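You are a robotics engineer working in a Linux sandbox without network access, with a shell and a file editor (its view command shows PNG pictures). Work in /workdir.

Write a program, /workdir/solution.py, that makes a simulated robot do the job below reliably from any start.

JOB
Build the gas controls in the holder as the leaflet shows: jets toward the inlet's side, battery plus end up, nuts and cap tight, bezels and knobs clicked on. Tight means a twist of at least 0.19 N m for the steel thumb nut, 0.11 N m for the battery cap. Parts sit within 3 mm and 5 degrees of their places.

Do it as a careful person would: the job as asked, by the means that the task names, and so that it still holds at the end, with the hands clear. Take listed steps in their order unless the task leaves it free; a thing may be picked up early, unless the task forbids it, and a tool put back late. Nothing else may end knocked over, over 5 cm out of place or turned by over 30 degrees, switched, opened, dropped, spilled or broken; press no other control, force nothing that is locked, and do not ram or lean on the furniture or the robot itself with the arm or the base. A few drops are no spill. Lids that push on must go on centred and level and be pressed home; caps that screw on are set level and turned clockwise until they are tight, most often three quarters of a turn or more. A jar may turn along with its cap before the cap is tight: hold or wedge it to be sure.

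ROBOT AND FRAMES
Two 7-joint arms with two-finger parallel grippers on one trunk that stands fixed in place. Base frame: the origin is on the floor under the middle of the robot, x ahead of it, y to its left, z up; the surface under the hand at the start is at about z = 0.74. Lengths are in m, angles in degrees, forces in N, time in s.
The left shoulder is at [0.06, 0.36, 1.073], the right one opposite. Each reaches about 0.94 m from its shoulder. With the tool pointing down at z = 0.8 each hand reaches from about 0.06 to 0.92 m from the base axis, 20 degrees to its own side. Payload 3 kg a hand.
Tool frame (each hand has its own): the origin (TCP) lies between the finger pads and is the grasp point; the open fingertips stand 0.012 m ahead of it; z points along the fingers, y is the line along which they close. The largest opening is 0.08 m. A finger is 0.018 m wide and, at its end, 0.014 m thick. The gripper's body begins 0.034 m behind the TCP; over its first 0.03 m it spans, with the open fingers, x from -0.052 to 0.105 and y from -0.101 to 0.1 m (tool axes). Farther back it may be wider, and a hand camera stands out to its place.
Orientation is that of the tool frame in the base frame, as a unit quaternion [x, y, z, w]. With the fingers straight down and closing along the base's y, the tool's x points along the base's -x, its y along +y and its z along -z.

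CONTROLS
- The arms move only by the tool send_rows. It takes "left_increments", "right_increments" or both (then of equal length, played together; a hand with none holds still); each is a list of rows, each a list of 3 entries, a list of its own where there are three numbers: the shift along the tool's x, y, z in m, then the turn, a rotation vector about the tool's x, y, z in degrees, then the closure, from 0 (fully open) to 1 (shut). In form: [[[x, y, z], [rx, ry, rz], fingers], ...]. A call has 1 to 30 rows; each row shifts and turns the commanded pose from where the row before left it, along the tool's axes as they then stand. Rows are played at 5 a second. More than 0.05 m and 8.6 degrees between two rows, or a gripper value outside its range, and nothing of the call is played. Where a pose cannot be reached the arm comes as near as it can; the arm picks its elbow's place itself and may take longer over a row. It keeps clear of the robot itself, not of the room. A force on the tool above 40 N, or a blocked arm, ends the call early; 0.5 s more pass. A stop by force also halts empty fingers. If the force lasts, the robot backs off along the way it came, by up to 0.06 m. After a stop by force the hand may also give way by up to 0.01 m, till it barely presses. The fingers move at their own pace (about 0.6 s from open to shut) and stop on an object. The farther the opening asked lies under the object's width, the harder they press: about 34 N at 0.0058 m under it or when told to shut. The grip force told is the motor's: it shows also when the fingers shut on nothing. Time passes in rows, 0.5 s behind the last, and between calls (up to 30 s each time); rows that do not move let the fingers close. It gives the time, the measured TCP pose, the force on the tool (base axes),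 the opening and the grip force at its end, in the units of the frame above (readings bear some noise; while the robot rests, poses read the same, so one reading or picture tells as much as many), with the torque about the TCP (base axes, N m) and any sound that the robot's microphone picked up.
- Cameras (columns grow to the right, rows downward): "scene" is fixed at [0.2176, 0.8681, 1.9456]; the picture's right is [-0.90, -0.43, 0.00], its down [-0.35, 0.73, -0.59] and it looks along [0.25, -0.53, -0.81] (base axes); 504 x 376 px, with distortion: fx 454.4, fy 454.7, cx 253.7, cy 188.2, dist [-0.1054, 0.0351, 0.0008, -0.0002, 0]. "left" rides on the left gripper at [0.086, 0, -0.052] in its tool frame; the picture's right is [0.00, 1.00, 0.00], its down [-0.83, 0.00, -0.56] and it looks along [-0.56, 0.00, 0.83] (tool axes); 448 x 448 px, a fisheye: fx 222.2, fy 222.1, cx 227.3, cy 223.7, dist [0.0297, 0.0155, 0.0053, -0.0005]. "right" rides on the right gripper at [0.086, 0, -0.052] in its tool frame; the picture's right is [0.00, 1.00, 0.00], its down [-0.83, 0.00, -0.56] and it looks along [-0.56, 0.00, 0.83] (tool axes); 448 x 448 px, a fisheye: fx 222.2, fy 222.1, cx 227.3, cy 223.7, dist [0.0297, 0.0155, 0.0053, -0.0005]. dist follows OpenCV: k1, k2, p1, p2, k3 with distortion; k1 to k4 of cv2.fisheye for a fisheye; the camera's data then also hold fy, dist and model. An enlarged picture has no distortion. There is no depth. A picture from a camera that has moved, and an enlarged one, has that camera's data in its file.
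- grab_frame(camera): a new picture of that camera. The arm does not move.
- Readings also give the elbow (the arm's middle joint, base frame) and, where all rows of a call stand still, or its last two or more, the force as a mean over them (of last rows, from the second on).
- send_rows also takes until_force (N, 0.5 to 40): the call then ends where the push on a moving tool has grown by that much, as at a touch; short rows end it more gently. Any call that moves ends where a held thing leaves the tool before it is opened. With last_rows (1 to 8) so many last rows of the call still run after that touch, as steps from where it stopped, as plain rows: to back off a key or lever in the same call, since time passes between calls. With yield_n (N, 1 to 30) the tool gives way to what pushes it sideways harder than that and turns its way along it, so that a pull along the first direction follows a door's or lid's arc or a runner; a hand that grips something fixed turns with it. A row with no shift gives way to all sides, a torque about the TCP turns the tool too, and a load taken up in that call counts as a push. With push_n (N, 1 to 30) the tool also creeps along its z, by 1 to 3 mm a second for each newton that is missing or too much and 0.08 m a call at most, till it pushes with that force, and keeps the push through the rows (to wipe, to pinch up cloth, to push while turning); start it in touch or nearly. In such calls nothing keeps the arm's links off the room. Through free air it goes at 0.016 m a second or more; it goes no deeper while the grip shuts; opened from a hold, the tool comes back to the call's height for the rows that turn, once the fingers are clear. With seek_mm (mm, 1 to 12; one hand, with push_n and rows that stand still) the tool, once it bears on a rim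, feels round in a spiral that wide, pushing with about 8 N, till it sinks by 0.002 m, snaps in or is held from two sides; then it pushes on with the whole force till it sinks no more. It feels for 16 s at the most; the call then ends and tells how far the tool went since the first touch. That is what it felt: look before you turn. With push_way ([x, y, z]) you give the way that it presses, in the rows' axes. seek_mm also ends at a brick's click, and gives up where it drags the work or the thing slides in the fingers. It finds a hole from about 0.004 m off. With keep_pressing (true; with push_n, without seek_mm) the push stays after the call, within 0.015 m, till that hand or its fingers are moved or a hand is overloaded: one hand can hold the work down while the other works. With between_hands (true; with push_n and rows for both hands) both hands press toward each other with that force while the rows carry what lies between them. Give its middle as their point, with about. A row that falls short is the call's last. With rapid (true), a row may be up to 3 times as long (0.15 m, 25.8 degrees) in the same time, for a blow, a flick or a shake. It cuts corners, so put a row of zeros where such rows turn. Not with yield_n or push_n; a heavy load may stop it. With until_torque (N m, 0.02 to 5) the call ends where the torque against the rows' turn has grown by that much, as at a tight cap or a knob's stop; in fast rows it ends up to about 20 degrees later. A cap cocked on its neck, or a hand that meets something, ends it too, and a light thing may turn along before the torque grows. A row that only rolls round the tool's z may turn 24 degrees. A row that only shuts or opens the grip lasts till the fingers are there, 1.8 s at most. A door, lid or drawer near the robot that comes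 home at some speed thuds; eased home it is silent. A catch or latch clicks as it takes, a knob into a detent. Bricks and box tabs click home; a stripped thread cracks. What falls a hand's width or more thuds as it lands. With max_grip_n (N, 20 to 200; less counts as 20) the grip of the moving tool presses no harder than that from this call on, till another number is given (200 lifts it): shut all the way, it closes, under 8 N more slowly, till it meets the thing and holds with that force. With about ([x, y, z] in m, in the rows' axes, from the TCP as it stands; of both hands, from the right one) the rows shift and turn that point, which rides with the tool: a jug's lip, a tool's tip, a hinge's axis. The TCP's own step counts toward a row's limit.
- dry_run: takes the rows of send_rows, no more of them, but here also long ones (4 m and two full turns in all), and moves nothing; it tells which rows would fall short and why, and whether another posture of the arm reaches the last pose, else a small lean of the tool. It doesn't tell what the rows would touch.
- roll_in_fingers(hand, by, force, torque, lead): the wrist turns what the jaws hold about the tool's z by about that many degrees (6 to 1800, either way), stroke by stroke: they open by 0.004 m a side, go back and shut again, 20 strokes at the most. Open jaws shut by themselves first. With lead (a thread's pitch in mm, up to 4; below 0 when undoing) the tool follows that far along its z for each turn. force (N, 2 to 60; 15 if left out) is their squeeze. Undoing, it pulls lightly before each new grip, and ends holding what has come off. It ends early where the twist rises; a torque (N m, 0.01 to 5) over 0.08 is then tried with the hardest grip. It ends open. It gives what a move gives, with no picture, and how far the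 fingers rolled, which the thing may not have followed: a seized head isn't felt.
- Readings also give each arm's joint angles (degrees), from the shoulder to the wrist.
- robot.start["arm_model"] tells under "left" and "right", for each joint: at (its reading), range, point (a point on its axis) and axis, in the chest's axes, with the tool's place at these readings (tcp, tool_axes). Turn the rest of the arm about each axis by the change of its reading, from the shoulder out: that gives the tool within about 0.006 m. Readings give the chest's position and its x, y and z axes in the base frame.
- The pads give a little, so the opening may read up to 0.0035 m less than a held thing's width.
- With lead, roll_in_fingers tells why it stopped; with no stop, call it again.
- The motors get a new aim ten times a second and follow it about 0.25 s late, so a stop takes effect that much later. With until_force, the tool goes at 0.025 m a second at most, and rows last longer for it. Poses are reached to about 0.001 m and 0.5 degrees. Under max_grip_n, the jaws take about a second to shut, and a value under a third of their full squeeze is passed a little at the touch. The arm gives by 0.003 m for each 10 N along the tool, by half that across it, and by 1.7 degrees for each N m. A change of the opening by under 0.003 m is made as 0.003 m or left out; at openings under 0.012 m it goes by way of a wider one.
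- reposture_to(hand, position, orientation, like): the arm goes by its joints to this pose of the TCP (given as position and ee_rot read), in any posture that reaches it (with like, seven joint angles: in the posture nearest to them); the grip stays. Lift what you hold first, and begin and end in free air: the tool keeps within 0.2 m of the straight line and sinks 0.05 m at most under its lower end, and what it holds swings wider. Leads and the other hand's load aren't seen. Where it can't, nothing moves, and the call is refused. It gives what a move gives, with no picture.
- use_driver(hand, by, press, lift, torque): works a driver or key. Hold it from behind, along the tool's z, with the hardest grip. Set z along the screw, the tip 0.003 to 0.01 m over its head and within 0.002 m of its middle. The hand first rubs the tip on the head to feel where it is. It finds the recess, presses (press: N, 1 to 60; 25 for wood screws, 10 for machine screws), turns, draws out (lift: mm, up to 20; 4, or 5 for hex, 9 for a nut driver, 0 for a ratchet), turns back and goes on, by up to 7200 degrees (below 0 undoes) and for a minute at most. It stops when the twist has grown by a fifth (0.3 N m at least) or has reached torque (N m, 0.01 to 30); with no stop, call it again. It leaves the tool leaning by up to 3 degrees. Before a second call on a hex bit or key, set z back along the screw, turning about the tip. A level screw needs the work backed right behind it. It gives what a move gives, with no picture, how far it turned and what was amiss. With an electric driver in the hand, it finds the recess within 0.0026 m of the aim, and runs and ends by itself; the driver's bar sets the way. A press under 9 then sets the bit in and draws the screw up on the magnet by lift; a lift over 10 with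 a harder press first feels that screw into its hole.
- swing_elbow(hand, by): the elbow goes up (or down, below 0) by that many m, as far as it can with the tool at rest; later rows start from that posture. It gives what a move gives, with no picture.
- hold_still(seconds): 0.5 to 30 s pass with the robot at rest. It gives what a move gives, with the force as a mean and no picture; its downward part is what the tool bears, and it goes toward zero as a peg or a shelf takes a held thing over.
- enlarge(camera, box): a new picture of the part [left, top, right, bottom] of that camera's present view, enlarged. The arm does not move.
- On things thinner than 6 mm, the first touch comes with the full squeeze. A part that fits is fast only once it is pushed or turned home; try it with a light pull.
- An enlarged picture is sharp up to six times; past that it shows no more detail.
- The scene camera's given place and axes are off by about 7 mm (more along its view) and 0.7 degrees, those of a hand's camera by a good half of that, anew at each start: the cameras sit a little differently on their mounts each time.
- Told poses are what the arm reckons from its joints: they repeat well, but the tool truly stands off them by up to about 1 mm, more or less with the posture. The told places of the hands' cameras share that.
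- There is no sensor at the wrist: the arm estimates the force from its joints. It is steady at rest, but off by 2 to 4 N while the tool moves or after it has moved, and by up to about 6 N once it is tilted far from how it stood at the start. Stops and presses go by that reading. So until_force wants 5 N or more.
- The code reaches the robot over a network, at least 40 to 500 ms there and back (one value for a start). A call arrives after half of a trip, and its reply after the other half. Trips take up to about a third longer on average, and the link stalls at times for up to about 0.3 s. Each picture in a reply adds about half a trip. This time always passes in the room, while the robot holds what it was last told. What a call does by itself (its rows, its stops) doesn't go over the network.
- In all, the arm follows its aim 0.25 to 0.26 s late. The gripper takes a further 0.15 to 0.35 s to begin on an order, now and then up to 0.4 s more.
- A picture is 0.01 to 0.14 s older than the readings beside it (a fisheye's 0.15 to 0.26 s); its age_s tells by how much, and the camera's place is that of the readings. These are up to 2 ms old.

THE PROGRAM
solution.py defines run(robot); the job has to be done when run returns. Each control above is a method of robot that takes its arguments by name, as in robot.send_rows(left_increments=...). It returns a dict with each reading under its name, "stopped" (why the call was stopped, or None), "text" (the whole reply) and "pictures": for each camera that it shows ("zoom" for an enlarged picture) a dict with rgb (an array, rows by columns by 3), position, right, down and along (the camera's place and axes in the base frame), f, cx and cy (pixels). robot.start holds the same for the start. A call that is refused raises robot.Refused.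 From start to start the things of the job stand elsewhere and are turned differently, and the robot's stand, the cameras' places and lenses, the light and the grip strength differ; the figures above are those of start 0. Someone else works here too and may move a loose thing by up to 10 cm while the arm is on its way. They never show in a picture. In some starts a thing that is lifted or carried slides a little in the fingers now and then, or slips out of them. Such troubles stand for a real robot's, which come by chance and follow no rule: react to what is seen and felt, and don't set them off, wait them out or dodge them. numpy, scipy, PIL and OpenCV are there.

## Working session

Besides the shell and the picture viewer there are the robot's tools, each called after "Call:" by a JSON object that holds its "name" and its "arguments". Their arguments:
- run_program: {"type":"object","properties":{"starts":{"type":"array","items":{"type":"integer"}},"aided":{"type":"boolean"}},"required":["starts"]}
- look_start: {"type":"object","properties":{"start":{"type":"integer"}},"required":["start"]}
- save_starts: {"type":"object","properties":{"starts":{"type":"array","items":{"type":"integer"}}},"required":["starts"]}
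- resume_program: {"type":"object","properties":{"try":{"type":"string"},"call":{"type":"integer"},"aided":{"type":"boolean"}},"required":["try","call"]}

Start 0 reads:
t: 0.0
left_position: [0.4363, 0.3817, 1.0858]
left_ee_rot: [0.0, 1.0, 0.0, 0.0]
left_wrist_force: [0.0, 0.0, 0.0]
left_ft_torque: [0.0, 0.0, 0.0]
left_finger_gap: 0.08
left_grasp_force: 0.1
left_joint angles: [-5.9, -31.1, 2.4, 146.9, 1.4, 64.1, -4.4]
left_elbow: [-0.0321, 0.3471, 1.386]
right_position: [0.6014, -0.1242, 1.0612]
right_ee_rot: [0.0, 1.0, 0.0, 0.0]
right_wrist_force: [0.0, 0.0, 0.0]
right_ft_torque: [0.0, 0.0, 0.0]
right_finger_gap: 0.08
right_grasp_force: 0.1
right_joint angles: [18.3, 7.9, 5.5, 110.0, -0.8, 62.1, 24.1]
right_elbow: [0.176, -0.313, 1.3752]
chest position: [0.0, 0.0001, 1.073]
chest axes: [[1.0, 0.0, 0.0], [0.0, 1.0, 0.0], [0.0, 0.0, 1.0]]
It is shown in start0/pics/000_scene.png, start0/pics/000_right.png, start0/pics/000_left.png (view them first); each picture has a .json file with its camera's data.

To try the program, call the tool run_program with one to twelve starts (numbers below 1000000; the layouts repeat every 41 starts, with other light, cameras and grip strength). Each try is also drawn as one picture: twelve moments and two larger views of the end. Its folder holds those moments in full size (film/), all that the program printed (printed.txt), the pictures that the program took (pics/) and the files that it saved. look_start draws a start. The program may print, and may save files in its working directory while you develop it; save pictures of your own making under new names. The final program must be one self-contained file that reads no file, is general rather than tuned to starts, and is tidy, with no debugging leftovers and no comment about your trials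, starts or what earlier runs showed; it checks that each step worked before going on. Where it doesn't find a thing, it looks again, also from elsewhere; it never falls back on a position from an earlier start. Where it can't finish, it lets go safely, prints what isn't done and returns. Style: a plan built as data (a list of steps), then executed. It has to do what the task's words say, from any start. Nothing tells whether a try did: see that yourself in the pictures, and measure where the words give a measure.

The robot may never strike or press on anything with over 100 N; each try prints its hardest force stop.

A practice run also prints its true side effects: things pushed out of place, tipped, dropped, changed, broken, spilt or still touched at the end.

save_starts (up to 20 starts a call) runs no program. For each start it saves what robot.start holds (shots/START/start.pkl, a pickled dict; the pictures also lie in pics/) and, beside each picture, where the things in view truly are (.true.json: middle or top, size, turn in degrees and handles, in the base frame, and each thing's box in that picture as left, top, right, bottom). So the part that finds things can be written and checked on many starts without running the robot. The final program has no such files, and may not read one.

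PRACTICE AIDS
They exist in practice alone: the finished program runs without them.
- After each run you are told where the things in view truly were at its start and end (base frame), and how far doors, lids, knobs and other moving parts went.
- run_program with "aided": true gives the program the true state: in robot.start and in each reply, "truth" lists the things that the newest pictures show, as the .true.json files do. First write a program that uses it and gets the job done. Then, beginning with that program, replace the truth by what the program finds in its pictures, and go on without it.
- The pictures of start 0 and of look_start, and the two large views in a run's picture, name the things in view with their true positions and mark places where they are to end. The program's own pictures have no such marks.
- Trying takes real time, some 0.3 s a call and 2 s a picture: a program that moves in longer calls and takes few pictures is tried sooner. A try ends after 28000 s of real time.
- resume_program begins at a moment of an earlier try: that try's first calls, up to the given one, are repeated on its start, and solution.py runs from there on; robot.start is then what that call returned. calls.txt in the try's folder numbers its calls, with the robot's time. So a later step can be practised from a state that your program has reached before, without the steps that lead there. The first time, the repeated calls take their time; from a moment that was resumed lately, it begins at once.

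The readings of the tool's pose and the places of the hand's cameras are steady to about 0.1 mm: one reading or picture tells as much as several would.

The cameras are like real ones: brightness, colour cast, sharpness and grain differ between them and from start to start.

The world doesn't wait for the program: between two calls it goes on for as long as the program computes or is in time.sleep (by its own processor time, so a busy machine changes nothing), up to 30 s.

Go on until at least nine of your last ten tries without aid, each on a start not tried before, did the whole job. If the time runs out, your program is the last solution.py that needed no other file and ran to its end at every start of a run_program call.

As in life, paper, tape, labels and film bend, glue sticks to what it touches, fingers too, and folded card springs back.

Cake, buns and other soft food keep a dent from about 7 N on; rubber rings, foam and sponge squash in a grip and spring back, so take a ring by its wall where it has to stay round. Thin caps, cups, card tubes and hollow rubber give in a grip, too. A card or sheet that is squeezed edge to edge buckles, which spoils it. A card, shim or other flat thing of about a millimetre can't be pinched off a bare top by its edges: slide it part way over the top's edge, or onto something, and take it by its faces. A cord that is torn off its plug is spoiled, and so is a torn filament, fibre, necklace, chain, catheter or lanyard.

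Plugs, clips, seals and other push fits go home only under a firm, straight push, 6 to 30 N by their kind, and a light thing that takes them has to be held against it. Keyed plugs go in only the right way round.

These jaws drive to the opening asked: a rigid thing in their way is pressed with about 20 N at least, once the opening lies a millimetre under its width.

```bash
cd /workdir; ls -laR . | head -50; cat start0/pics/*.json; nproc; free -g; python3 -c "import cv2, scipy, numpy; print(cv2.__version__, scipy.__version__, numpy.__version__)"; pip list 2>/dev/null
```

```text
.:
total 16
drwxr-xr-x  4 agent agent 4096 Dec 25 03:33 .
drwxr-xr-x 22 root  root  4096 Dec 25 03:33 ..
drwxr-xr-x  2 agent agent 4096 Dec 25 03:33 pics
drwxr-xr-x  3 agent agent 4096 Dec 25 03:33 start0

./pics:
total 8
drwxr-xr-x 2 agent agent 4096 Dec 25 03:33 .
drwxr-xr-x 4 agent agent 4096 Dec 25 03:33 ..

./start0:
total 12
drwxr-xr-x 3 agent agent 4096 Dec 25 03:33 .
drwxr-xr-x 4 agent agent 4096 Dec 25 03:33 ..
drwxr-xr-x 2 agent agent 4096 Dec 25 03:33 pics

./start0/pics:
total 924
drwxr-xr-x 2 agent agent   4096 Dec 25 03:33 .
drwxr-xr-x 3 agent agent   4096 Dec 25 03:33 ..
-rw-r--r-- 1 agent agent    269 Jan  1  1970 000_left.json
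-rw-r--r-- 1 agent agent 309201 Jan  1  1970 000_left.png
-rw-r--r-- 1 agent agent    273 Jan  1  1970 000_right.json
-rw-r--r-- 1 agent agent 324396 Jan  1  1970 000_right.png
-rw-r--r-- 1 agent agent    276 Jan  1  1970 000_scene.json
-rw-r--r-- 1 agent agent 285647 Jan  1  1970 000_scene.png
{"position": [0.3499, 0.3817, 1.1381], "right": [-0.0012, 1.0, 0.0008], "down": [0.826, 0.0005, 0.5637], "along": [0.5637, 0.0013, -0.826], "f": 222.2, "cx": 227.3, "cy": 223.7, "fy": 222.1, "dist": [0.0297, 0.0155, 0.0053, -0.0005], "model": "fisheye", "age_s": 0.165}{"position": [0.5154, -0.1248, 1.1132], "right": [-0.0009, 1.0, 0.0015], "down": [0.8261, -0.0001, 0.5636], "along": [0.5636, 0.0018, -0.8261], "f": 222.2, "cx": 227.3, "cy": 223.7, "fy": 222.1, "dist": [0.0297, 0.0155, 0.0053, -0.0005], "model": "fisheye", "age_s": 0.218}{"position": [0.2176, 0.8681, 1.9456], "right": [-0.9025, -0.4307, 0.0], "down": [-0.3493, 0.7319, -0.5851], "along": [0.252, -0.5281, -0.811], "f": 454.4, "cx": 253.7, "cy": 188.2, "fy": 454.7, "dist": [-0.1054, 0.0351, 0.0008, -0.0002, 0], "model": "radial", "age_s": 0.053}2
               total        used        free      shared  buff/cache   available
Mem:               3           0           3           0           0           3
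Swap:              0           0           0
4.12.0 1.16.1 2.3.5
```

View /workdir/start0/pics/000_scene.png

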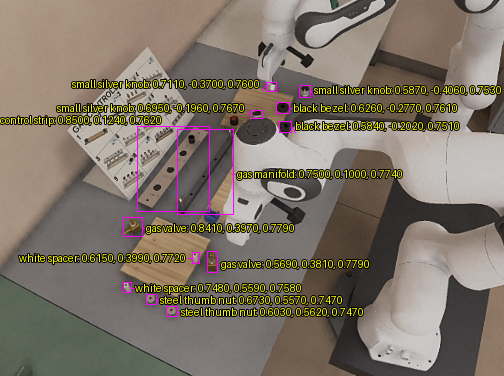

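View /workdir/start0/pics/000_right.png

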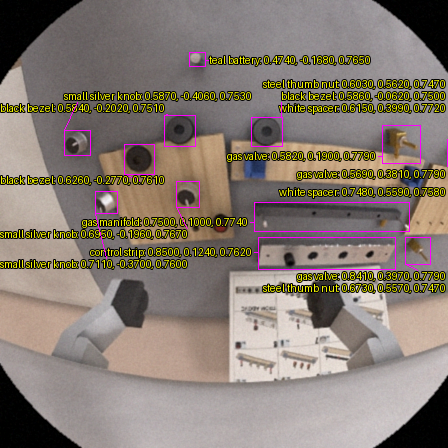

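View /workdir/start0/pics/000_left.png

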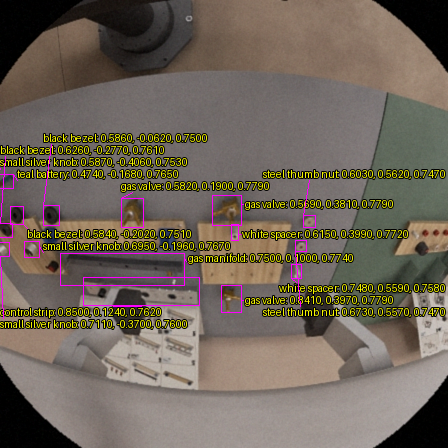

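Call:
{"name": "save_starts", "arguments": {"starts": [0,1,2,3,4,5,6,7,8,9,10,11,12,13,14,15,16,17,18,19]}}

```text
shots/0: start.pkl, pics/000_scene.true.json, pics/000_right.true.json, pics/000_left.true.json
shots/1: start.pkl, pics/000_scene.true.json, pics/000_right.true.json, pics/000_left.true.json
shots/2: start.pkl, pics/000_scene.true.json, pics/000_right.true.json, pics/000_left.true.json
shots/3: start.pkl, pics/000_scene.true.json, pics/000_right.true.json, pics/000_left.true.json
shots/4: start.pkl, pics/000_scene.true.json, pics/000_right.true.json, pics/000_left.true.json
shots/5: start.pkl, pics/000_scene.true.json, pics/000_right.true.json, pics/000_left.true.json
shots/6: start.pkl, pics/000_scene.true.json, pics/000_right.true.json, pics/000_left.true.json
shots/7: start.pkl, pics/000_scene.true.json, pics/000_right.true.json, pics/000_left.true.json
shots/8: start.pkl, pics/000_scene.true.json, pics/000_right.true.json, pics/000_left.true.json
shots/9: start.pkl, pics/000_scene.true.json, pics/000_right.true.json, pics/000_left.true.json
shots/10: start.pkl, pics/000_scene.true.json, pics/000_right.true.json, pics/000_left.true.json
shots/11: start.pkl, pics/000_scene.true.json, pics/000_right.true.json, pics/000_left.true.json
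shots/12: start.pkl, pics/000_scene.true.json, pics/000_right.true.json, pics/000_left.true.json
shots/13: start.pkl, pics/000_scene.true.json, pics/000_right.true.json, pics/000_left.true.json
shots/14: start.pkl, pics/000_scene.true.json, pics/000_right.true.json, pics/000_left.true.json
shots/15: start.pkl, pics/000_scene.true.json, pics/000_right.true.json, pics/000_left.true.json
shots/16: start.pkl, pics/000_scene.true.json, pics/000_right.true.json, pics/000_left.true.json
shots/17: start.pkl, pics/000_scene.true.json, pics/000_right.true.json, pics/000_left.true.json
shots/18: start.pkl, pics/000_scene.true.json, pics/000_right.true.json, pics/000_left.true.json
shots/19: start.pkl, pics/000_scene.true.json, pics/000_right.true.json, pics/000_left.true.json
```

Call:
{"name": "save_starts", "arguments": {"starts": [20,21,22,23,24,25,26,27,28,29]}}

```text
shots/20: start.pkl, pics/000_scene.true.json, pics/000_right.true.json, pics/000_left.true.json
shots/21: start.pkl, pics/000_scene.true.json, pics/000_right.true.json, pics/000_left.true.json
shots/22: start.pkl, pics/000_scene.true.json, pics/000_right.true.json, pics/000_left.true.json
shots/23: start.pkl, pics/000_scene.true.json, pics/000_right.true.json, pics/000_left.true.json
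shots/24: start.pkl, pics/000_scene.true.json, pics/000_right.true.json, pics/000_left.true.json
shots/25: start.pkl, pics/000_scene.true.json, pics/000_right.true.json, pics/000_left.true.json
shots/26: start.pkl, pics/000_scene.true.json, pics/000_right.true.json, pics/000_left.true.json
shots/27: start.pkl, pics/000_scene.true.json, pics/000_right.true.json, pics/000_left.true.json
shots/28: start.pkl, pics/000_scene.true.json, pics/000_right.true.json, pics/000_left.true.json
shots/29: start.pkl, pics/000_scene.true.json, pics/000_right.true.json, pics/000_left.true.json
```

```bash
cd /workdir; mkdir -p v; cat > mont.py <<'E'
import pickle,sys,cv2,numpy as np
def mont(ims,cols):
    h=max(i.shape[0] for i in ims);w=max(i.shape[1] for i in ims)
    rows=(len(ims)+cols-1)//cols
    o=np.zeros((rows*h,cols*w,3),np.uint8)
    for k,i in enumerate(ims):
        r,c=divmod(k,cols);o[r*h:r*h+i.shape[0],c*w:c*w+i.shape[1]]=i
    return o
E
python3 -c "
from mont import *
s=pickle.load(open('shots/0/start.pkl','rb'))
ims=[cv2.resize(s['pictures'][c]['rgb'][:,:,::-1],None,fx=2,fy=2,interpolation=cv2.INTER_CUBIC) for c in ['scene','right','left']]
cv2.imwrite('v/a.png',mont(ims,2))
ims=[pickle.load(open(f'shots/{i}/start.pkl','rb'))['pictures']['scene']['rgb'][:,:,::-1] for i in range(1,13)]
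cv2.imwrite('v/b.png',mont(ims,4))
"
python3 - <<'E'
import json
for i in range(0,4):
    print('---',i)
    seen={}
    for c in ['scene','right','left']:
        for t in json.load(open(f'/workdir/shots/{i}/pics/000_{c}.true.json'))['things']:
            seen[(t['name'],tuple(t['centre']))]={k:v for k,v in t.items() if k not in('box',)}
    for k in sorted(seen): print(*seen[k].values())
E
```

```text
--- 0
black bezel [0.584, -0.202, 0.751] [0.048, 0.048, 0.014] 80.0 20 [0.734, 0.767]
black bezel [0.586, -0.062, 0.75] [0.048, 0.048, 0.014] 46.0 14 [0.735, 0.765]
black bezel [0.626, -0.277, 0.761] [0.048, 0.048, 0.014] -7.0 0 [0.754, 0.768]
control strip [0.85, 0.124, 0.762] [0.356, 0.058, 0.045] -91.0 0 [0.74, 0.785]
gas manifold [0.75, 0.1, 0.774] [0.344, 0.044, 0.068] -91.0 0 [0.74, 0.808]
gas valve [0.569, 0.381, 0.779] [0.024, 0.053, 0.077] -159.0 0 [0.74, 0.817]
gas valve [0.582, 0.19, 0.779] [0.024, 0.053, 0.077] -75.0 0 [0.74, 0.817]
gas valve [0.841, 0.397, 0.779] [0.024, 0.053, 0.077] -25.0 0 [0.74, 0.817]
small silver knob [0.587, -0.406, 0.753] [0.038, 0.038, 0.027] -74.0 0 [0.74, 0.767]
small silver knob [0.695, -0.196, 0.767] [0.038, 0.038, 0.027] -172.0 0 [0.754, 0.781]
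small silver knob [0.711, -0.37, 0.76] [0.038, 0.038, 0.027] 170.0 25 [0.738, 0.782]
steel thumb nut [0.603, 0.562, 0.747] [0.025, 0.025, 0.015] 17.0 0 [0.74, 0.755]
steel thumb nut [0.673, 0.557, 0.747] [0.025, 0.025, 0.015] 66.0 0 [0.74, 0.755]
teal battery [0.474, -0.168, 0.765] [0.014, 0.014, 0.05] 164.0 0 [0.74, 0.79]
white spacer [0.615, 0.399, 0.772] [0.015, 0.014, 0.036] 92.0 0 [0.754, 0.79]
white spacer [0.748, 0.559, 0.758] [0.015, 0.014, 0.036] -175.0 0 [0.74, 0.776]
--- 1
black bezel [0.594, -0.17, 0.747] [0.048, 0.048, 0.014] -32.0 0 [0.74, 0.754]
black bezel [0.596, 0.076, 0.747] [0.048, 0.048, 0.014] -109.0 0 [0.74, 0.754]
black bezel [0.912, -0.277, 0.761] [0.048, 0.048, 0.014] -134.0 0 [0.754, 0.768]
control strip [0.89, 0.069, 0.762] [0.356, 0.058, 0.045] -95.0 0 [0.74, 0.785]
gas manifold [0.803, 0.062, 0.774] [0.344, 0.044, 0.068] -91.0 0 [0.74, 0.808]
gas valve [0.6, 0.254, 0.752] [0.024, 0.053, 0.077] 144.0 90 [0.74, 0.764]
gas valve [0.863, 0.336, 0.779] [0.024, 0.053, 0.077] -54.0 0 [0.74, 0.817]
gas valve [0.885, 0.43, 0.779] [0.024, 0.053, 0.077] 42.0 0 [0.74, 0.817]
small silver knob [0.604, -0.245, 0.753] [0.038, 0.038, 0.027] 153.0 0 [0.74, 0.767]
small silver knob [0.674, 0.132, 0.765] [0.038, 0.038, 0.027] -85.0 0 [0.752, 0.779]
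small silver knob [0.829, -0.182, 0.767] [0.038, 0.038, 0.027] -62.0 0 [0.754, 0.781]
steel thumb nut [0.661, 0.49, 0.761] [0.025, 0.025, 0.015] 29.0 0 [0.754, 0.769]
steel thumb nut [0.747, 0.523, 0.761] [0.025, 0.025, 0.015] 135.0 0 [0.754, 0.769]
teal battery [0.51, -0.323, 0.765] [0.014, 0.014, 0.05] 56.0 0 [0.74, 0.79]
white spacer [0.585, 0.292, 0.758] [0.015, 0.014, 0.036] 18.0 0 [0.74, 0.776]
white spacer [0.625, 0.402, 0.758] [0.015, 0.014, 0.036] 126.0 0 [0.74, 0.776]
--- 2
black bezel [0.441, -0.051, 0.747] [0.048, 0.048, 0.014] -81.0 0 [0.74, 0.754]
black bezel [0.559, -0.307, 0.761] [0.048, 0.048, 0.014] 118.0 0 [0.754, 0.768]
black bezel [0.705, -0.425, 0.755] [0.048, 0.048, 0.014] 55.0 33 [0.731, 0.778]
control strip [0.753, 0.019, 0.762] [0.356, 0.058, 0.045] -91.0 0 [0.74, 0.785]
gas manifold [0.644, 0.054, 0.774] [0.344, 0.044, 0.068] -92.0 0 [0.74, 0.808]
gas valve [0.465, 0.264, 0.779] [0.024, 0.053, 0.077] -176.0 0 [0.74, 0.817]
gas valve [0.484, 0.386, 0.779] [0.024, 0.053, 0.077] -70.0 0 [0.74, 0.817]
gas valve [0.737, 0.381, 0.779] [0.024, 0.053, 0.077] -87.0 0 [0.74, 0.817]
small silver knob [0.456, -0.313, 0.753] [0.038, 0.038, 0.027] 133.0 0 [0.74, 0.767]
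small silver knob [0.505, -0.459, 0.753] [0.038, 0.038, 0.027] 63.0 0 [0.74, 0.767]
small silver knob [0.576, -0.461, 0.753] [0.038, 0.038, 0.027] -143.0 0 [0.74, 0.767]
steel thumb nut [0.51, 0.464, 0.761] [0.025, 0.025, 0.015] -4.0 0 [0.754, 0.769]
steel thumb nut [0.746, 0.3, 0.747] [0.025, 0.025, 0.015] 62.0 0 [0.74, 0.755]
teal battery [0.586, -0.069, 0.765] [0.014, 0.014, 0.05] -3.0 0 [0.74, 0.79]
white spacer [0.607, 0.538, 0.758] [0.015, 0.014, 0.036] 88.0 0 [0.74, 0.776]
white spacer [0.656, 0.256, 0.758] [0.015, 0.014, 0.036] -163.0 0 [0.74, 0.776]
--- 3
black bezel [0.466, -0.44, 0.747] [0.048, 0.048, 0.014] 161.0 0 [0.74, 0.754]
black bezel [0.538, -0.106, 0.759] [0.048, 0.048, 0.014] -37.0 0 [0.752, 0.766]
black bezel [0.593, -0.39, 0.761] [0.048, 0.048, 0.014] 63.0 0 [0.754, 0.768]
control strip [0.755, 0.017, 0.762] [0.356, 0.058, 0.045] -89.0 0 [0.74, 0.785]
gas manifold [0.653, 0.007, 0.774] [0.344, 0.044, 0.068] -91.0 0 [0.74, 0.808]
gas valve [0.468, 0.097, 0.771] [0.024, 0.053, 0.077] 35.0 41 [0.724, 0.818]
gas valve [0.481, 0.225, 0.771] [0.024, 0.053, 0.077] 19.0 41 [0.724, 0.818]
gas valve [0.576, 0.187, 0.791] [0.024, 0.053, 0.077] 156.0 4 [0.75, 0.831]
small silver knob [0.493, -0.519, 0.753] [0.038, 0.038, 0.027] -3.0 0 [0.74, 0.767]
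small silver knob [0.646, -0.507, 0.753] [0.038, 0.038, 0.027] 130.0 0 [0.74, 0.767]
small silver knob [0.783, -0.344, 0.753] [0.038, 0.038, 0.027] -61.0 0 [0.74, 0.767]
steel thumb nut [0.552, 0.042, 0.759] [0.025, 0.025, 0.015] 131.0 0 [0.752, 0.767]
steel thumb nut [0.748, 0.306, 0.747] [0.025, 0.025, 0.015] 146.0 0 [0.74, 0.755]
teal battery [0.418, -0.154, 0.765] [0.014, 0.014, 0.05] 138.0 0 [0.74, 0.79]
white spacer [0.47, 0.419, 0.758] [0.015, 0.014, 0.036] -54.0 0 [0.74, 0.776]
white spacer [0.616, 0.495, 0.758] [0.015, 0.014, 0.036] -147.0 0 [0.74, 0.776]
```

View /workdir/v/a.png

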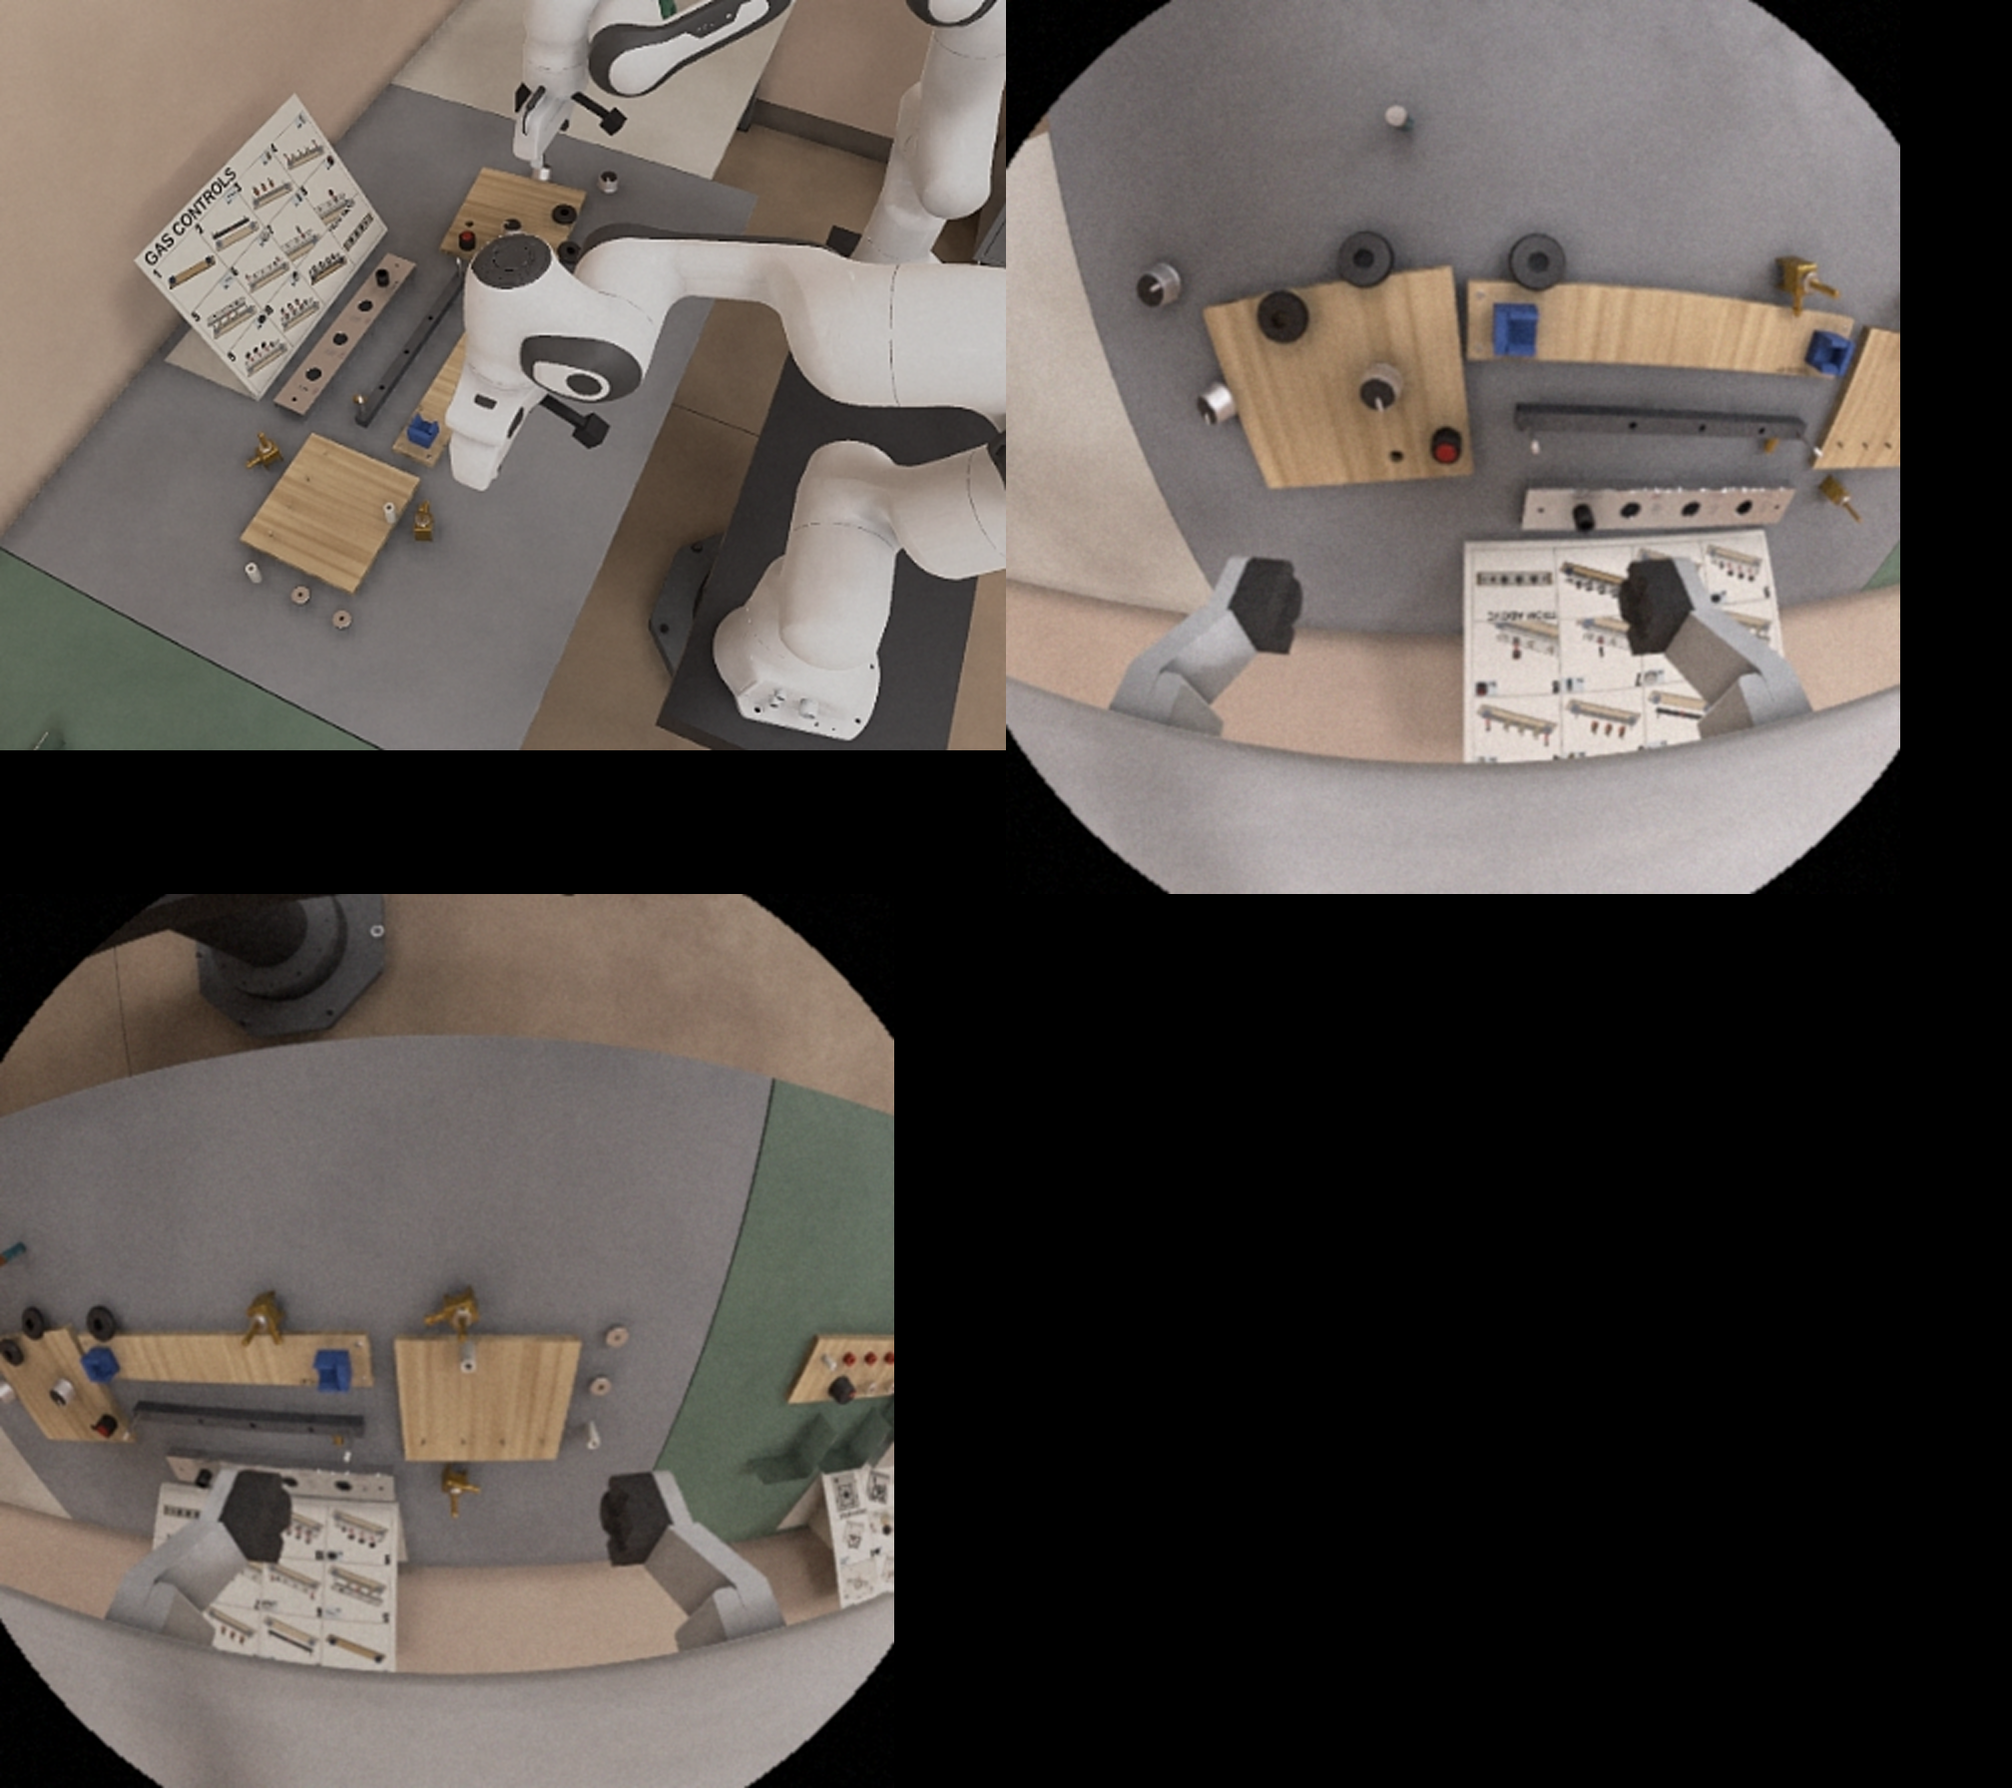

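View /workdir/v/b.png

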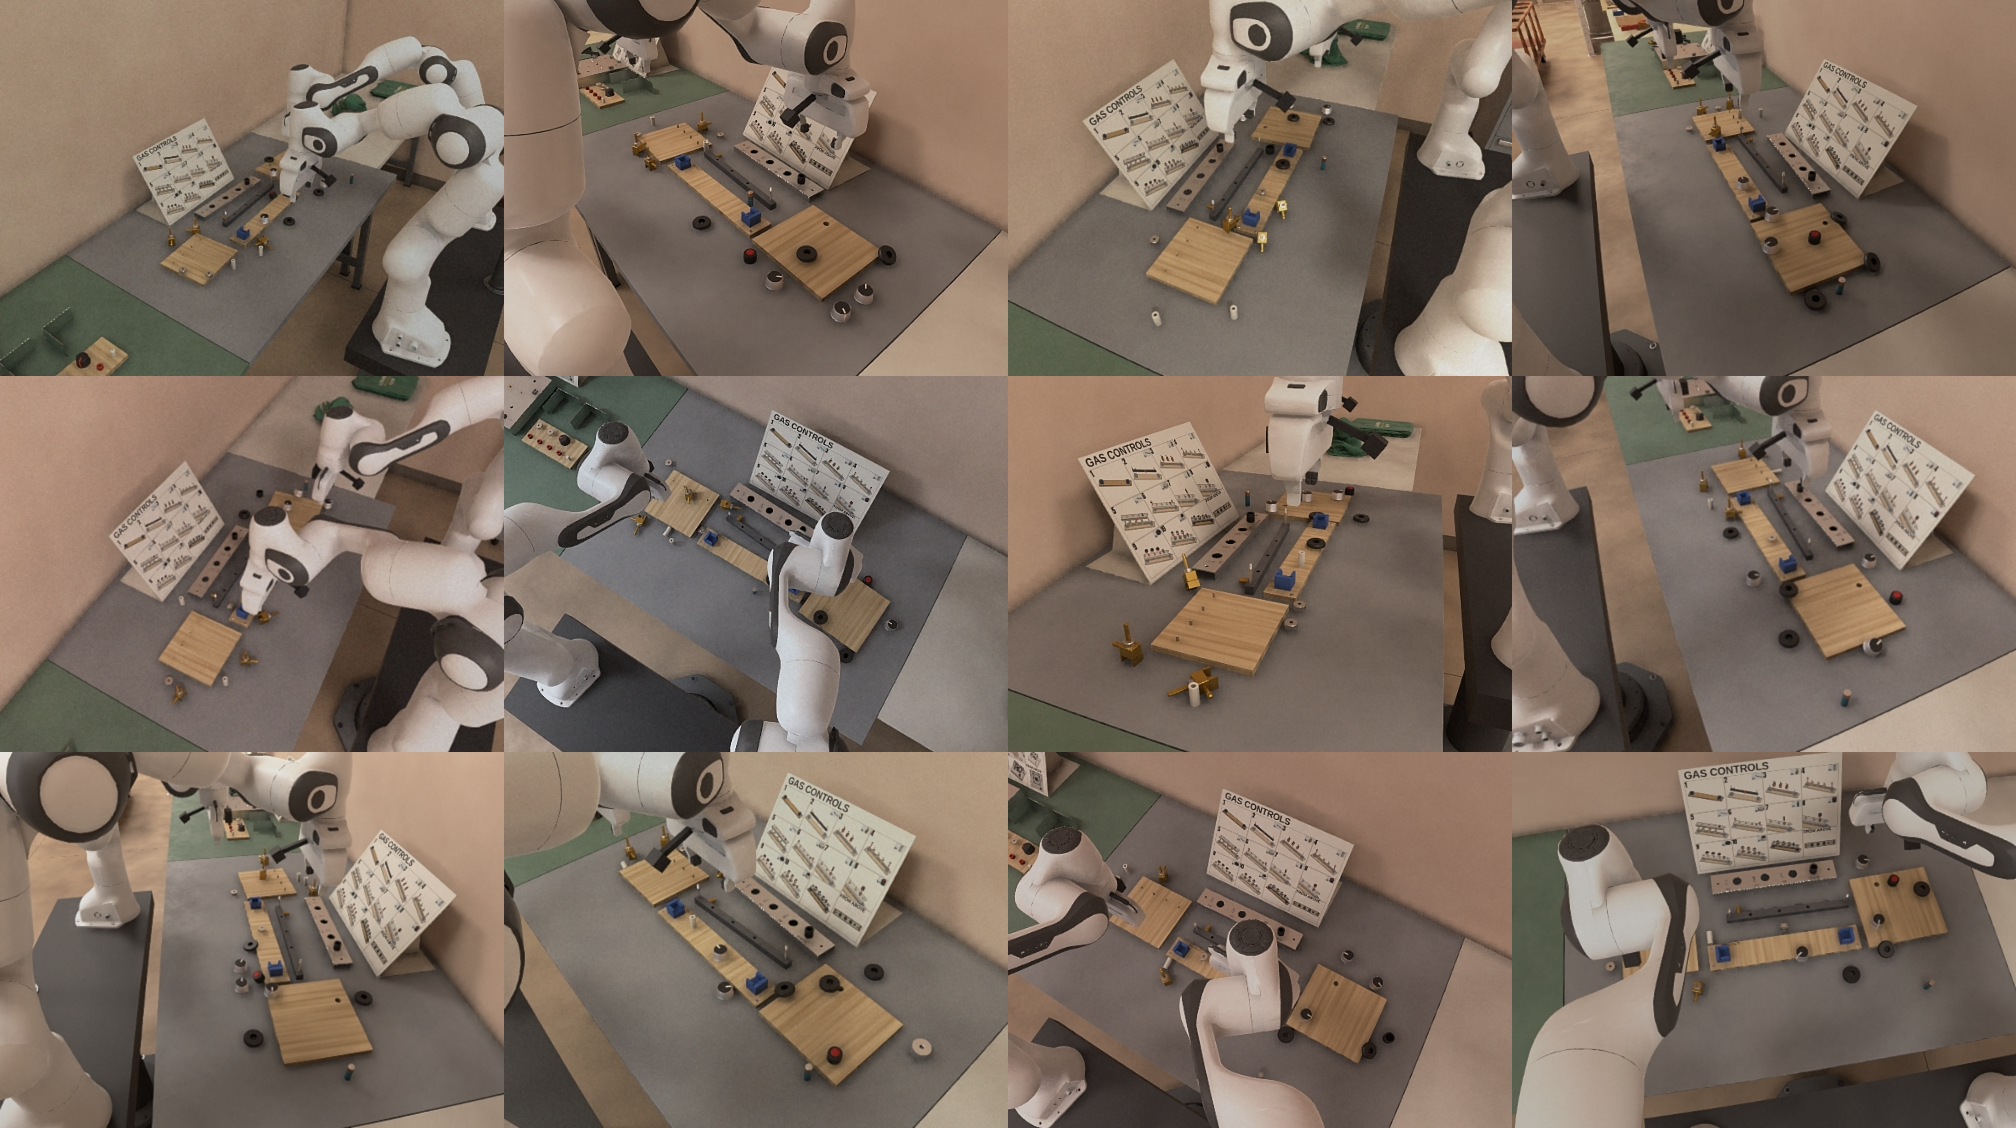

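```bash
cd /workdir; cat > stats.py <<'E'
import json,collections,os
allt=collections.defaultdict(list)
for i in range(0,41):
    if not os.path.exists(f'/workdir/shots/{i}'): continue
    seen={}
    for c in ['scene','right','left']:
        for t in json.load(open(f'/workdir/shots/{i}/pics/000_{c}.true.json'))['things']:
            seen[(t['name'],tuple(t['centre']))]=t
    cnt=collections.Counter(k[0] for k in seen)
    print(i,len(seen),' '.join(f"{k.split()[-1]}:{v}" for k,v in sorted(cnt.items())),'| tilted:',[(t['name'].split()[-1],t['tilt']) for t in seen.values() if t['tilt']>2])
    for t in seen.values(): allt[t['name']].append(t)
import numpy as np
for k,v in allt.items():
    c=np.array([t['centre'] for t in v]); print(k,len(v),c.min(0),c.max(0),set(tuple(t['size']) for t in v), (min(t['yaw'] for t in v),max(t['yaw'] for t in v)), set(kk for t in v for kk in t))
E
python3 stats.py
cat > solution.py <<'E'
import numpy as np, cv2
from scipy.spatial.transform import Rotation as R
def run(robot):
    s=robot.start
    print(s.keys())
    print(s.get('truth'))
    for box in ([60,40,200,205],[60,100,130,170],[110,40,180,110],[100,90,170,160],[130,80,200,150],[90,140,160,210]):
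        r=robot.enlarge(camera='scene',box=box)
        print(r.keys(), r['text'], {k:(v if k!='rgb' else v.shape) for k,v in r['pictures']['zoom'].items()})
    for box in ([228,268,392,390],[220,120,440,280]):
        r=robot.enlarge(camera='right',box=box)
        print(r['text'], {k:(v if k!='rgb' else v.shape) for k,v in r['pictures']['zoom'].items()})
    r=robot.send_rows(right_increments=[[[0,0.03,0],[0,0,0],0]]*7)
    print(r.keys(), r['text'], r['pictures'].keys())
    print([m for m in dir(robot) if not m.startswith('_')])
E
```

```text
0 16 bezel:3 strip:1 manifold:1 valve:3 knob:3 nut:2 battery:1 spacer:2 | tilted: [('bezel', 20), ('bezel', 14), ('knob', 25)]
1 16 bezel:3 strip:1 manifold:1 valve:3 knob:3 nut:2 battery:1 spacer:2 | tilted: [('valve', 90)]
2 16 bezel:3 strip:1 manifold:1 valve:3 knob:3 nut:2 battery:1 spacer:2 | tilted: [('bezel', 33)]
3 16 bezel:3 strip:1 manifold:1 valve:3 knob:3 nut:2 battery:1 spacer:2 | tilted: [('valve', 41), ('valve', 4), ('valve', 41)]
4 16 bezel:3 strip:1 manifold:1 valve:3 knob:3 nut:2 battery:1 spacer:2 | tilted: [('bezel', 21), ('bezel', 37)]
5 16 bezel:3 strip:1 manifold:1 valve:3 knob:3 nut:2 battery:1 spacer:2 | tilted: [('valve', 90), ('knob', 35), ('bezel', 21), ('bezel', 16), ('nut', 90)]
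6 16 bezel:3 strip:1 manifold:1 valve:3 knob:3 nut:2 battery:1 spacer:2 | tilted: [('valve', 90), ('valve', 90), ('spacer', 90), ('knob', 27), ('nut', 50)]
7 16 bezel:3 strip:1 manifold:1 valve:3 knob:3 nut:2 battery:1 spacer:2 | tilted: [('valve', 90), ('valve', 41)]
8 16 bezel:3 strip:1 manifold:1 valve:3 knob:3 nut:2 battery:1 spacer:2 | tilted: [('spacer', 90), ('knob', 24)]
9 16 bezel:3 strip:1 manifold:1 valve:3 knob:3 nut:2 battery:1 spacer:2 | tilted: [('bezel', 16)]
10 16 bezel:3 strip:1 manifold:1 valve:3 knob:3 nut:2 battery:1 spacer:2 | tilted: [('spacer', 90), ('bezel', 17), ('knob', 180)]
11 16 bezel:3 strip:1 manifold:1 valve:3 knob:3 nut:2 battery:1 spacer:2 | tilted: [('valve', 90), ('spacer', 90), ('bezel', 21)]
12 16 bezel:3 strip:1 manifold:1 valve:3 knob:3 nut:2 battery:1 spacer:2 | tilted: [('spacer', 90), ('bezel', 21), ('nut', 90)]
13 16 bezel:3 strip:1 manifold:1 valve:3 knob:3 nut:2 battery:1 spacer:2 | tilted: [('valve', 90), ('knob', 29), ('knob', 23)]
14 16 bezel:3 strip:1 manifold:1 valve:3 knob:3 nut:2 battery:1 spacer:2 | tilted: [('knob', 180)]
15 16 bezel:3 strip:1 manifold:1 valve:3 knob:3 nut:2 battery:1 spacer:2 | tilted: [('bezel', 37), ('knob', 25)]
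16 16 bezel:3 strip:1 manifold:1 valve:3 knob:3 nut:2 battery:1 spacer:2 | tilted: [('valve', 90), ('knob', 90)]
17 16 bezel:3 strip:1 manifold:1 valve:3 knob:3 nut:2 battery:1 spacer:2 | tilted: [('bezel', 20), ('bezel', 21), ('knob', 29)]
18 16 bezel:3 strip:1 manifold:1 valve:3 knob:3 nut:2 battery:1 spacer:2 | tilted: [('spacer', 90), ('bezel', 19), ('knob', 25)]
19 16 bezel:3 strip:1 manifold:1 valve:3 knob:3 nut:2 battery:1 spacer:2 | tilted: [('valve', 90), ('valve', 90), ('knob', 24), ('bezel', 19)]
20 16 bezel:3 strip:1 manifold:1 valve:3 knob:3 nut:2 battery:1 spacer:2 | tilted: []
21 16 bezel:3 strip:1 manifold:1 valve:3 knob:3 nut:2 battery:1 spacer:2 | tilted: [('valve', 90), ('spacer', 90), ('bezel', 31)]
22 16 bezel:3 strip:1 manifold:1 valve:3 knob:3 nut:2 battery:1 spacer:2 | tilted: [('bezel', 20), ('knob', 33), ('nut', 90), ('nut', 39)]
23 16 bezel:3 strip:1 manifold:1 valve:3 knob:3 nut:2 battery:1 spacer:2 | tilted: [('valve', 90), ('knob', 28)]
24 16 bezel:3 strip:1 manifold:1 valve:3 knob:3 nut:2 battery:1 spacer:2 | tilted: [('valve', 90), ('bezel', 16), ('knob', 90), ('bezel', 20), ('bezel', 20), ('nut', 90)]
25 16 bezel:3 strip:1 manifold:1 valve:3 knob:3 nut:2 battery:1 spacer:2 | tilted: [('knob', 36), ('bezel', 19), ('nut', 90)]
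26 16 bezel:3 strip:1 manifold:1 valve:3 knob:3 nut:2 battery:1 spacer:2 | tilted: [('knob', 34)]
27 16 bezel:3 strip:1 manifold:1 valve:3 knob:3 nut:2 battery:1 spacer:2 | tilted: [('bezel', 16)]
28 16 bezel:3 strip:1 manifold:1 valve:3 knob:3 nut:2 battery:1 spacer:2 | tilted: [('knob', 29), ('nut', 90)]
29 16 bezel:3 strip:1 manifold:1 valve:3 knob:3 nut:2 battery:1 spacer:2 | tilted: [('valve', 41), ('spacer', 90), ('bezel', 21)]
gas manifold 30 [ 0.422 -0.077  0.774] [0.803 0.263 0.774] {(0.344, 0.044, 0.068)} (-96.0, 111.0) {'name', 'tilt', 'size', 'foot_top_z', 'centre', 'box', 'yaw'}
control strip 30 [ 0.719 -0.077  0.762] [0.892 0.144 0.762] {(0.356, 0.058, 0.045)} (-95.0, 90.0) {'name', 'tilt', 'size', 'foot_top_z', 'centre', 'box', 'yaw'}
gas valve 90 [ 0.436 -0.068  0.752] [0.938 0.65  0.793] {(0.024, 0.053, 0.077)} (-178.0, 177.0) {'name', 'tilt', 'size', 'foot_top_z', 'centre', 'box', 'yaw'}
white spacer 60 [0.454 0.038 0.747] [0.877 0.655 0.772] {(0.015, 0.014, 0.036)} (-177.0, 176.0) {'name', 'tilt', 'size', 'foot_top_z', 'centre', 'box', 'yaw'}
teal battery 30 [ 0.336 -0.566  0.765] [0.944 0.214 0.765] {(0.014, 0.014, 0.05)} (-175.0, 164.0) {'name', 'tilt', 'size', 'foot_top_z', 'centre', 'box', 'yaw'}
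black bezel 90 [ 0.437 -0.572  0.747] [0.912 0.117 0.761] {(0.048, 0.048, 0.014)} (-178.0, 169.0) {'name', 'tilt', 'size', 'foot_top_z', 'centre', 'box', 'yaw'}
small silver knob 90 [ 0.439 -0.568  0.753] [0.926 0.132 0.767] {(0.038, 0.038, 0.027)} (-179.0, 176.0) {'name', 'tilt', 'size', 'foot_top_z', 'centre', 'box', 'yaw'}
steel thumb nut 60 [ 0.369 -0.071  0.747] [0.851 0.614 0.761] {(0.025, 0.025, 0.015)} (-178.0, 176.0) {'name', 'tilt', 'size', 'foot_top_z', 'centre', 'box', 'yaw'}
```

Call:
{"name": "run_program", "arguments": {"starts": [0], "aided": true}}

```text
start 0: the program ran to its end; ended at 3 s after 9 calls; force stops 0; side effects: none; picture: runs/003_start0/film.png
truly, at the start (base frame, m): gas manifold middle [0.75, 0.1, 0.774], turned -91.0 degrees; control strip middle [0.85, 0.124, 0.762], turned -91.0 degrees; gas valve middle [0.582, 0.19, 0.779], turned -75.0 degrees; gas valve middle [0.569, 0.381, 0.779], turned -159.0 degrees; gas valve middle [0.841, 0.397, 0.779], turned -25.0 degrees; white spacer middle [0.748, 0.559, 0.758], turned -175.0 degrees; white spacer middle [0.615, 0.399, 0.772], turned 92.0 degrees; teal battery middle [0.474, -0.168, 0.765], turned 164.0 degrees; black bezel middle [0.584, -0.202, 0.751], turned 80.0 degrees; small silver knob middle [0.587, -0.406, 0.753], turned -74.0 degrees; black bezel middle [0.626, -0.277, 0.761], turned -7.0 degrees; small silver knob middle [0.695, -0.196, 0.767], turned -172.0 degrees; black bezel middle [0.586, -0.062, 0.75], turned 46.0 degrees; small silver knob middle [0.711, -0.37, 0.76], turned 170.0 degrees; steel thumb nut middle [0.673, 0.557, 0.747], turned 66.0 degrees; steel thumb nut middle [0.603, 0.562, 0.747], turned 17.0 degrees
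truly, at the end (base frame, m): gas manifold middle [0.75, 0.1, 0.774], turned -91.0 degrees; control strip middle [0.85, 0.124, 0.762], turned -91.0 degrees; gas valve middle [0.582, 0.19, 0.779], turned -75.0 degrees; gas valve middle [0.569, 0.381, 0.779], turned -159.0 degrees; gas valve middle [0.841, 0.397, 0.779], turned -25.0 degrees; white spacer middle [0.748, 0.559, 0.758], turned -175.0 degrees; white spacer middle [0.615, 0.399, 0.772], turned 92.0 degrees; teal battery middle [0.474, -0.168, 0.765], turned 164.0 degrees; black bezel middle [0.584, -0.202, 0.751], turned 80.0 degrees; small silver knob middle [0.587, -0.406, 0.753], turned -74.0 degrees; black bezel middle [0.626, -0.277, 0.761], turned -7.0 degrees; small silver knob middle [0.695, -0.196, 0.767], turned -172.0 degrees; black bezel middle [0.586, -0.062, 0.75], turned 46.0 degrees; small silver knob middle [0.711, -0.37, 0.76], turned 170.0 degrees; steel thumb nut middle [0.673, 0.557, 0.747], turned 66.0 degrees; steel thumb nut middle [0.603, 0.562, 0.747], turned 17.0 degrees
56]), 'right': array([-0.9025, -0.4307,  0.    ]), 'down': array([-0.3493,  0.7319, -0.5851]), 'along': array([ 0.252 , -0.5281, -0.811 ]), 'f': 2392.7, 'cx': 723.8, 'cy': 577.7, 'age_s': 0.102, 'rgb': (376, 504, 3)}
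dict_keys(['stopped', 'text', '5.30 times; it has an f, cx and cy of its own', 'truth', 'pictures']) 5.30 times; it has an f, cx and cy of its own {'position': array([0.2176, 0.8681, 1.9456]), 'right': array([-0.9025, -0.4307,  0.    ]), 'down': array([-0.3493,  0.7319, -0.5851]), 'along': array([ 0.252 , -0.5281, -0.811 ]), 'f': 2409.9, 'cx': 941.9, 'cy': 259.4, 'age_s': 0.058, 'rgb': (376, 504, 3)}
1.83 times; it has an f, cx and cy of its own {'position': array([ 0.5154, -0.1247,  1.1132]), 'right': array([-9.0e-04,  1.0e+00,  1.6e-03]), 'down': array([ 8.260e-01, -2.000e-04,  5.637e-01]), 'along': array([ 0.5637,  0.0019, -0.826 ]), 'f': 407.4, 'cx': -1.6, 'cy': -44.4, 'age_s': 0.223, 'rgb': (448, 448, 3)}
1.37 times; it has an f, cx and cy of its own {'position': array([ 0.5154, -0.1247,  1.1132]), 'right': array([-9.0e-04,  1.0e+00,  1.6e-03]), 'down': array([ 8.260e-01, -2.000e-04,  5.637e-01]), 'along': array([ 0.5637,  0.0018, -0.826 ]), 'f': 303.9, 'cx': 10.5, 'cy': 276.1, 'age_s': 0.243, 'rgb': (448, 448, 3)}
dict_keys(['stopped', 'text', 't', 'left_position', 'left_ee_rot', 'left_wrist_force', 'left_ft_torque', 'left_finger_gap', 'left_grasp_force', 'left_joint angles', 'left_elbow', 'right_position', 'right_ee_rot', 'right_wrist_force', 'right_ft_torque', 'right_finger_gap', 'right_grasp_force', 'right_joint angles', 'right_elbow', "right joints allow a turn about the tool's z of", 'chest position', 'chest axes', 'truth', 'pictures']) t: 2.8
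left_position: [0.4363, 0.3816, 1.0859]
left_ee_rot: [0.0, 1.0, 0.0, 0.0]
left_wrist_force: [-0.7, 0.7, 0.6]
left_ft_torque: [-0.11, -0.02, 0.01]
left_finger_gap: 0.08
left_grasp_force: 0.1
left_joint angles: [-5.9, -31.1, 2.4, 146.9, 1.3, 64.1, -4.4]
left_elbow: [-0.0321, 0.3471, 1.386]
right_position: [0.6016, 0.0853, 1.061]
right_ee_rot: [0.0, 1.0, -0.001, 0.0]
right_wrist_force: [1.9, -0.9, 0.8]
right_ft_torque: [0.0, 0.22, -0.01]
right_finger_gap: 0.08
right_grasp_force: 0.2
right_joint angles: [31.1, 28.9, 10.9, 79.9, -5.6, 71.8, 42.5]
right_elbow: [0.243, -0.231, 1.3109]
right joints allow a turn about the tool's z of: [80.0, -270.0]
chest position: [-0.0001, -0.0001, 1.073]
chest axes: [[1.0, 0.0, 0.0001], [0.0, 1.0, 0.0002], [-0.0001, -0.0002, 1.0]] dict_keys([])
['Refused', 'start']
```

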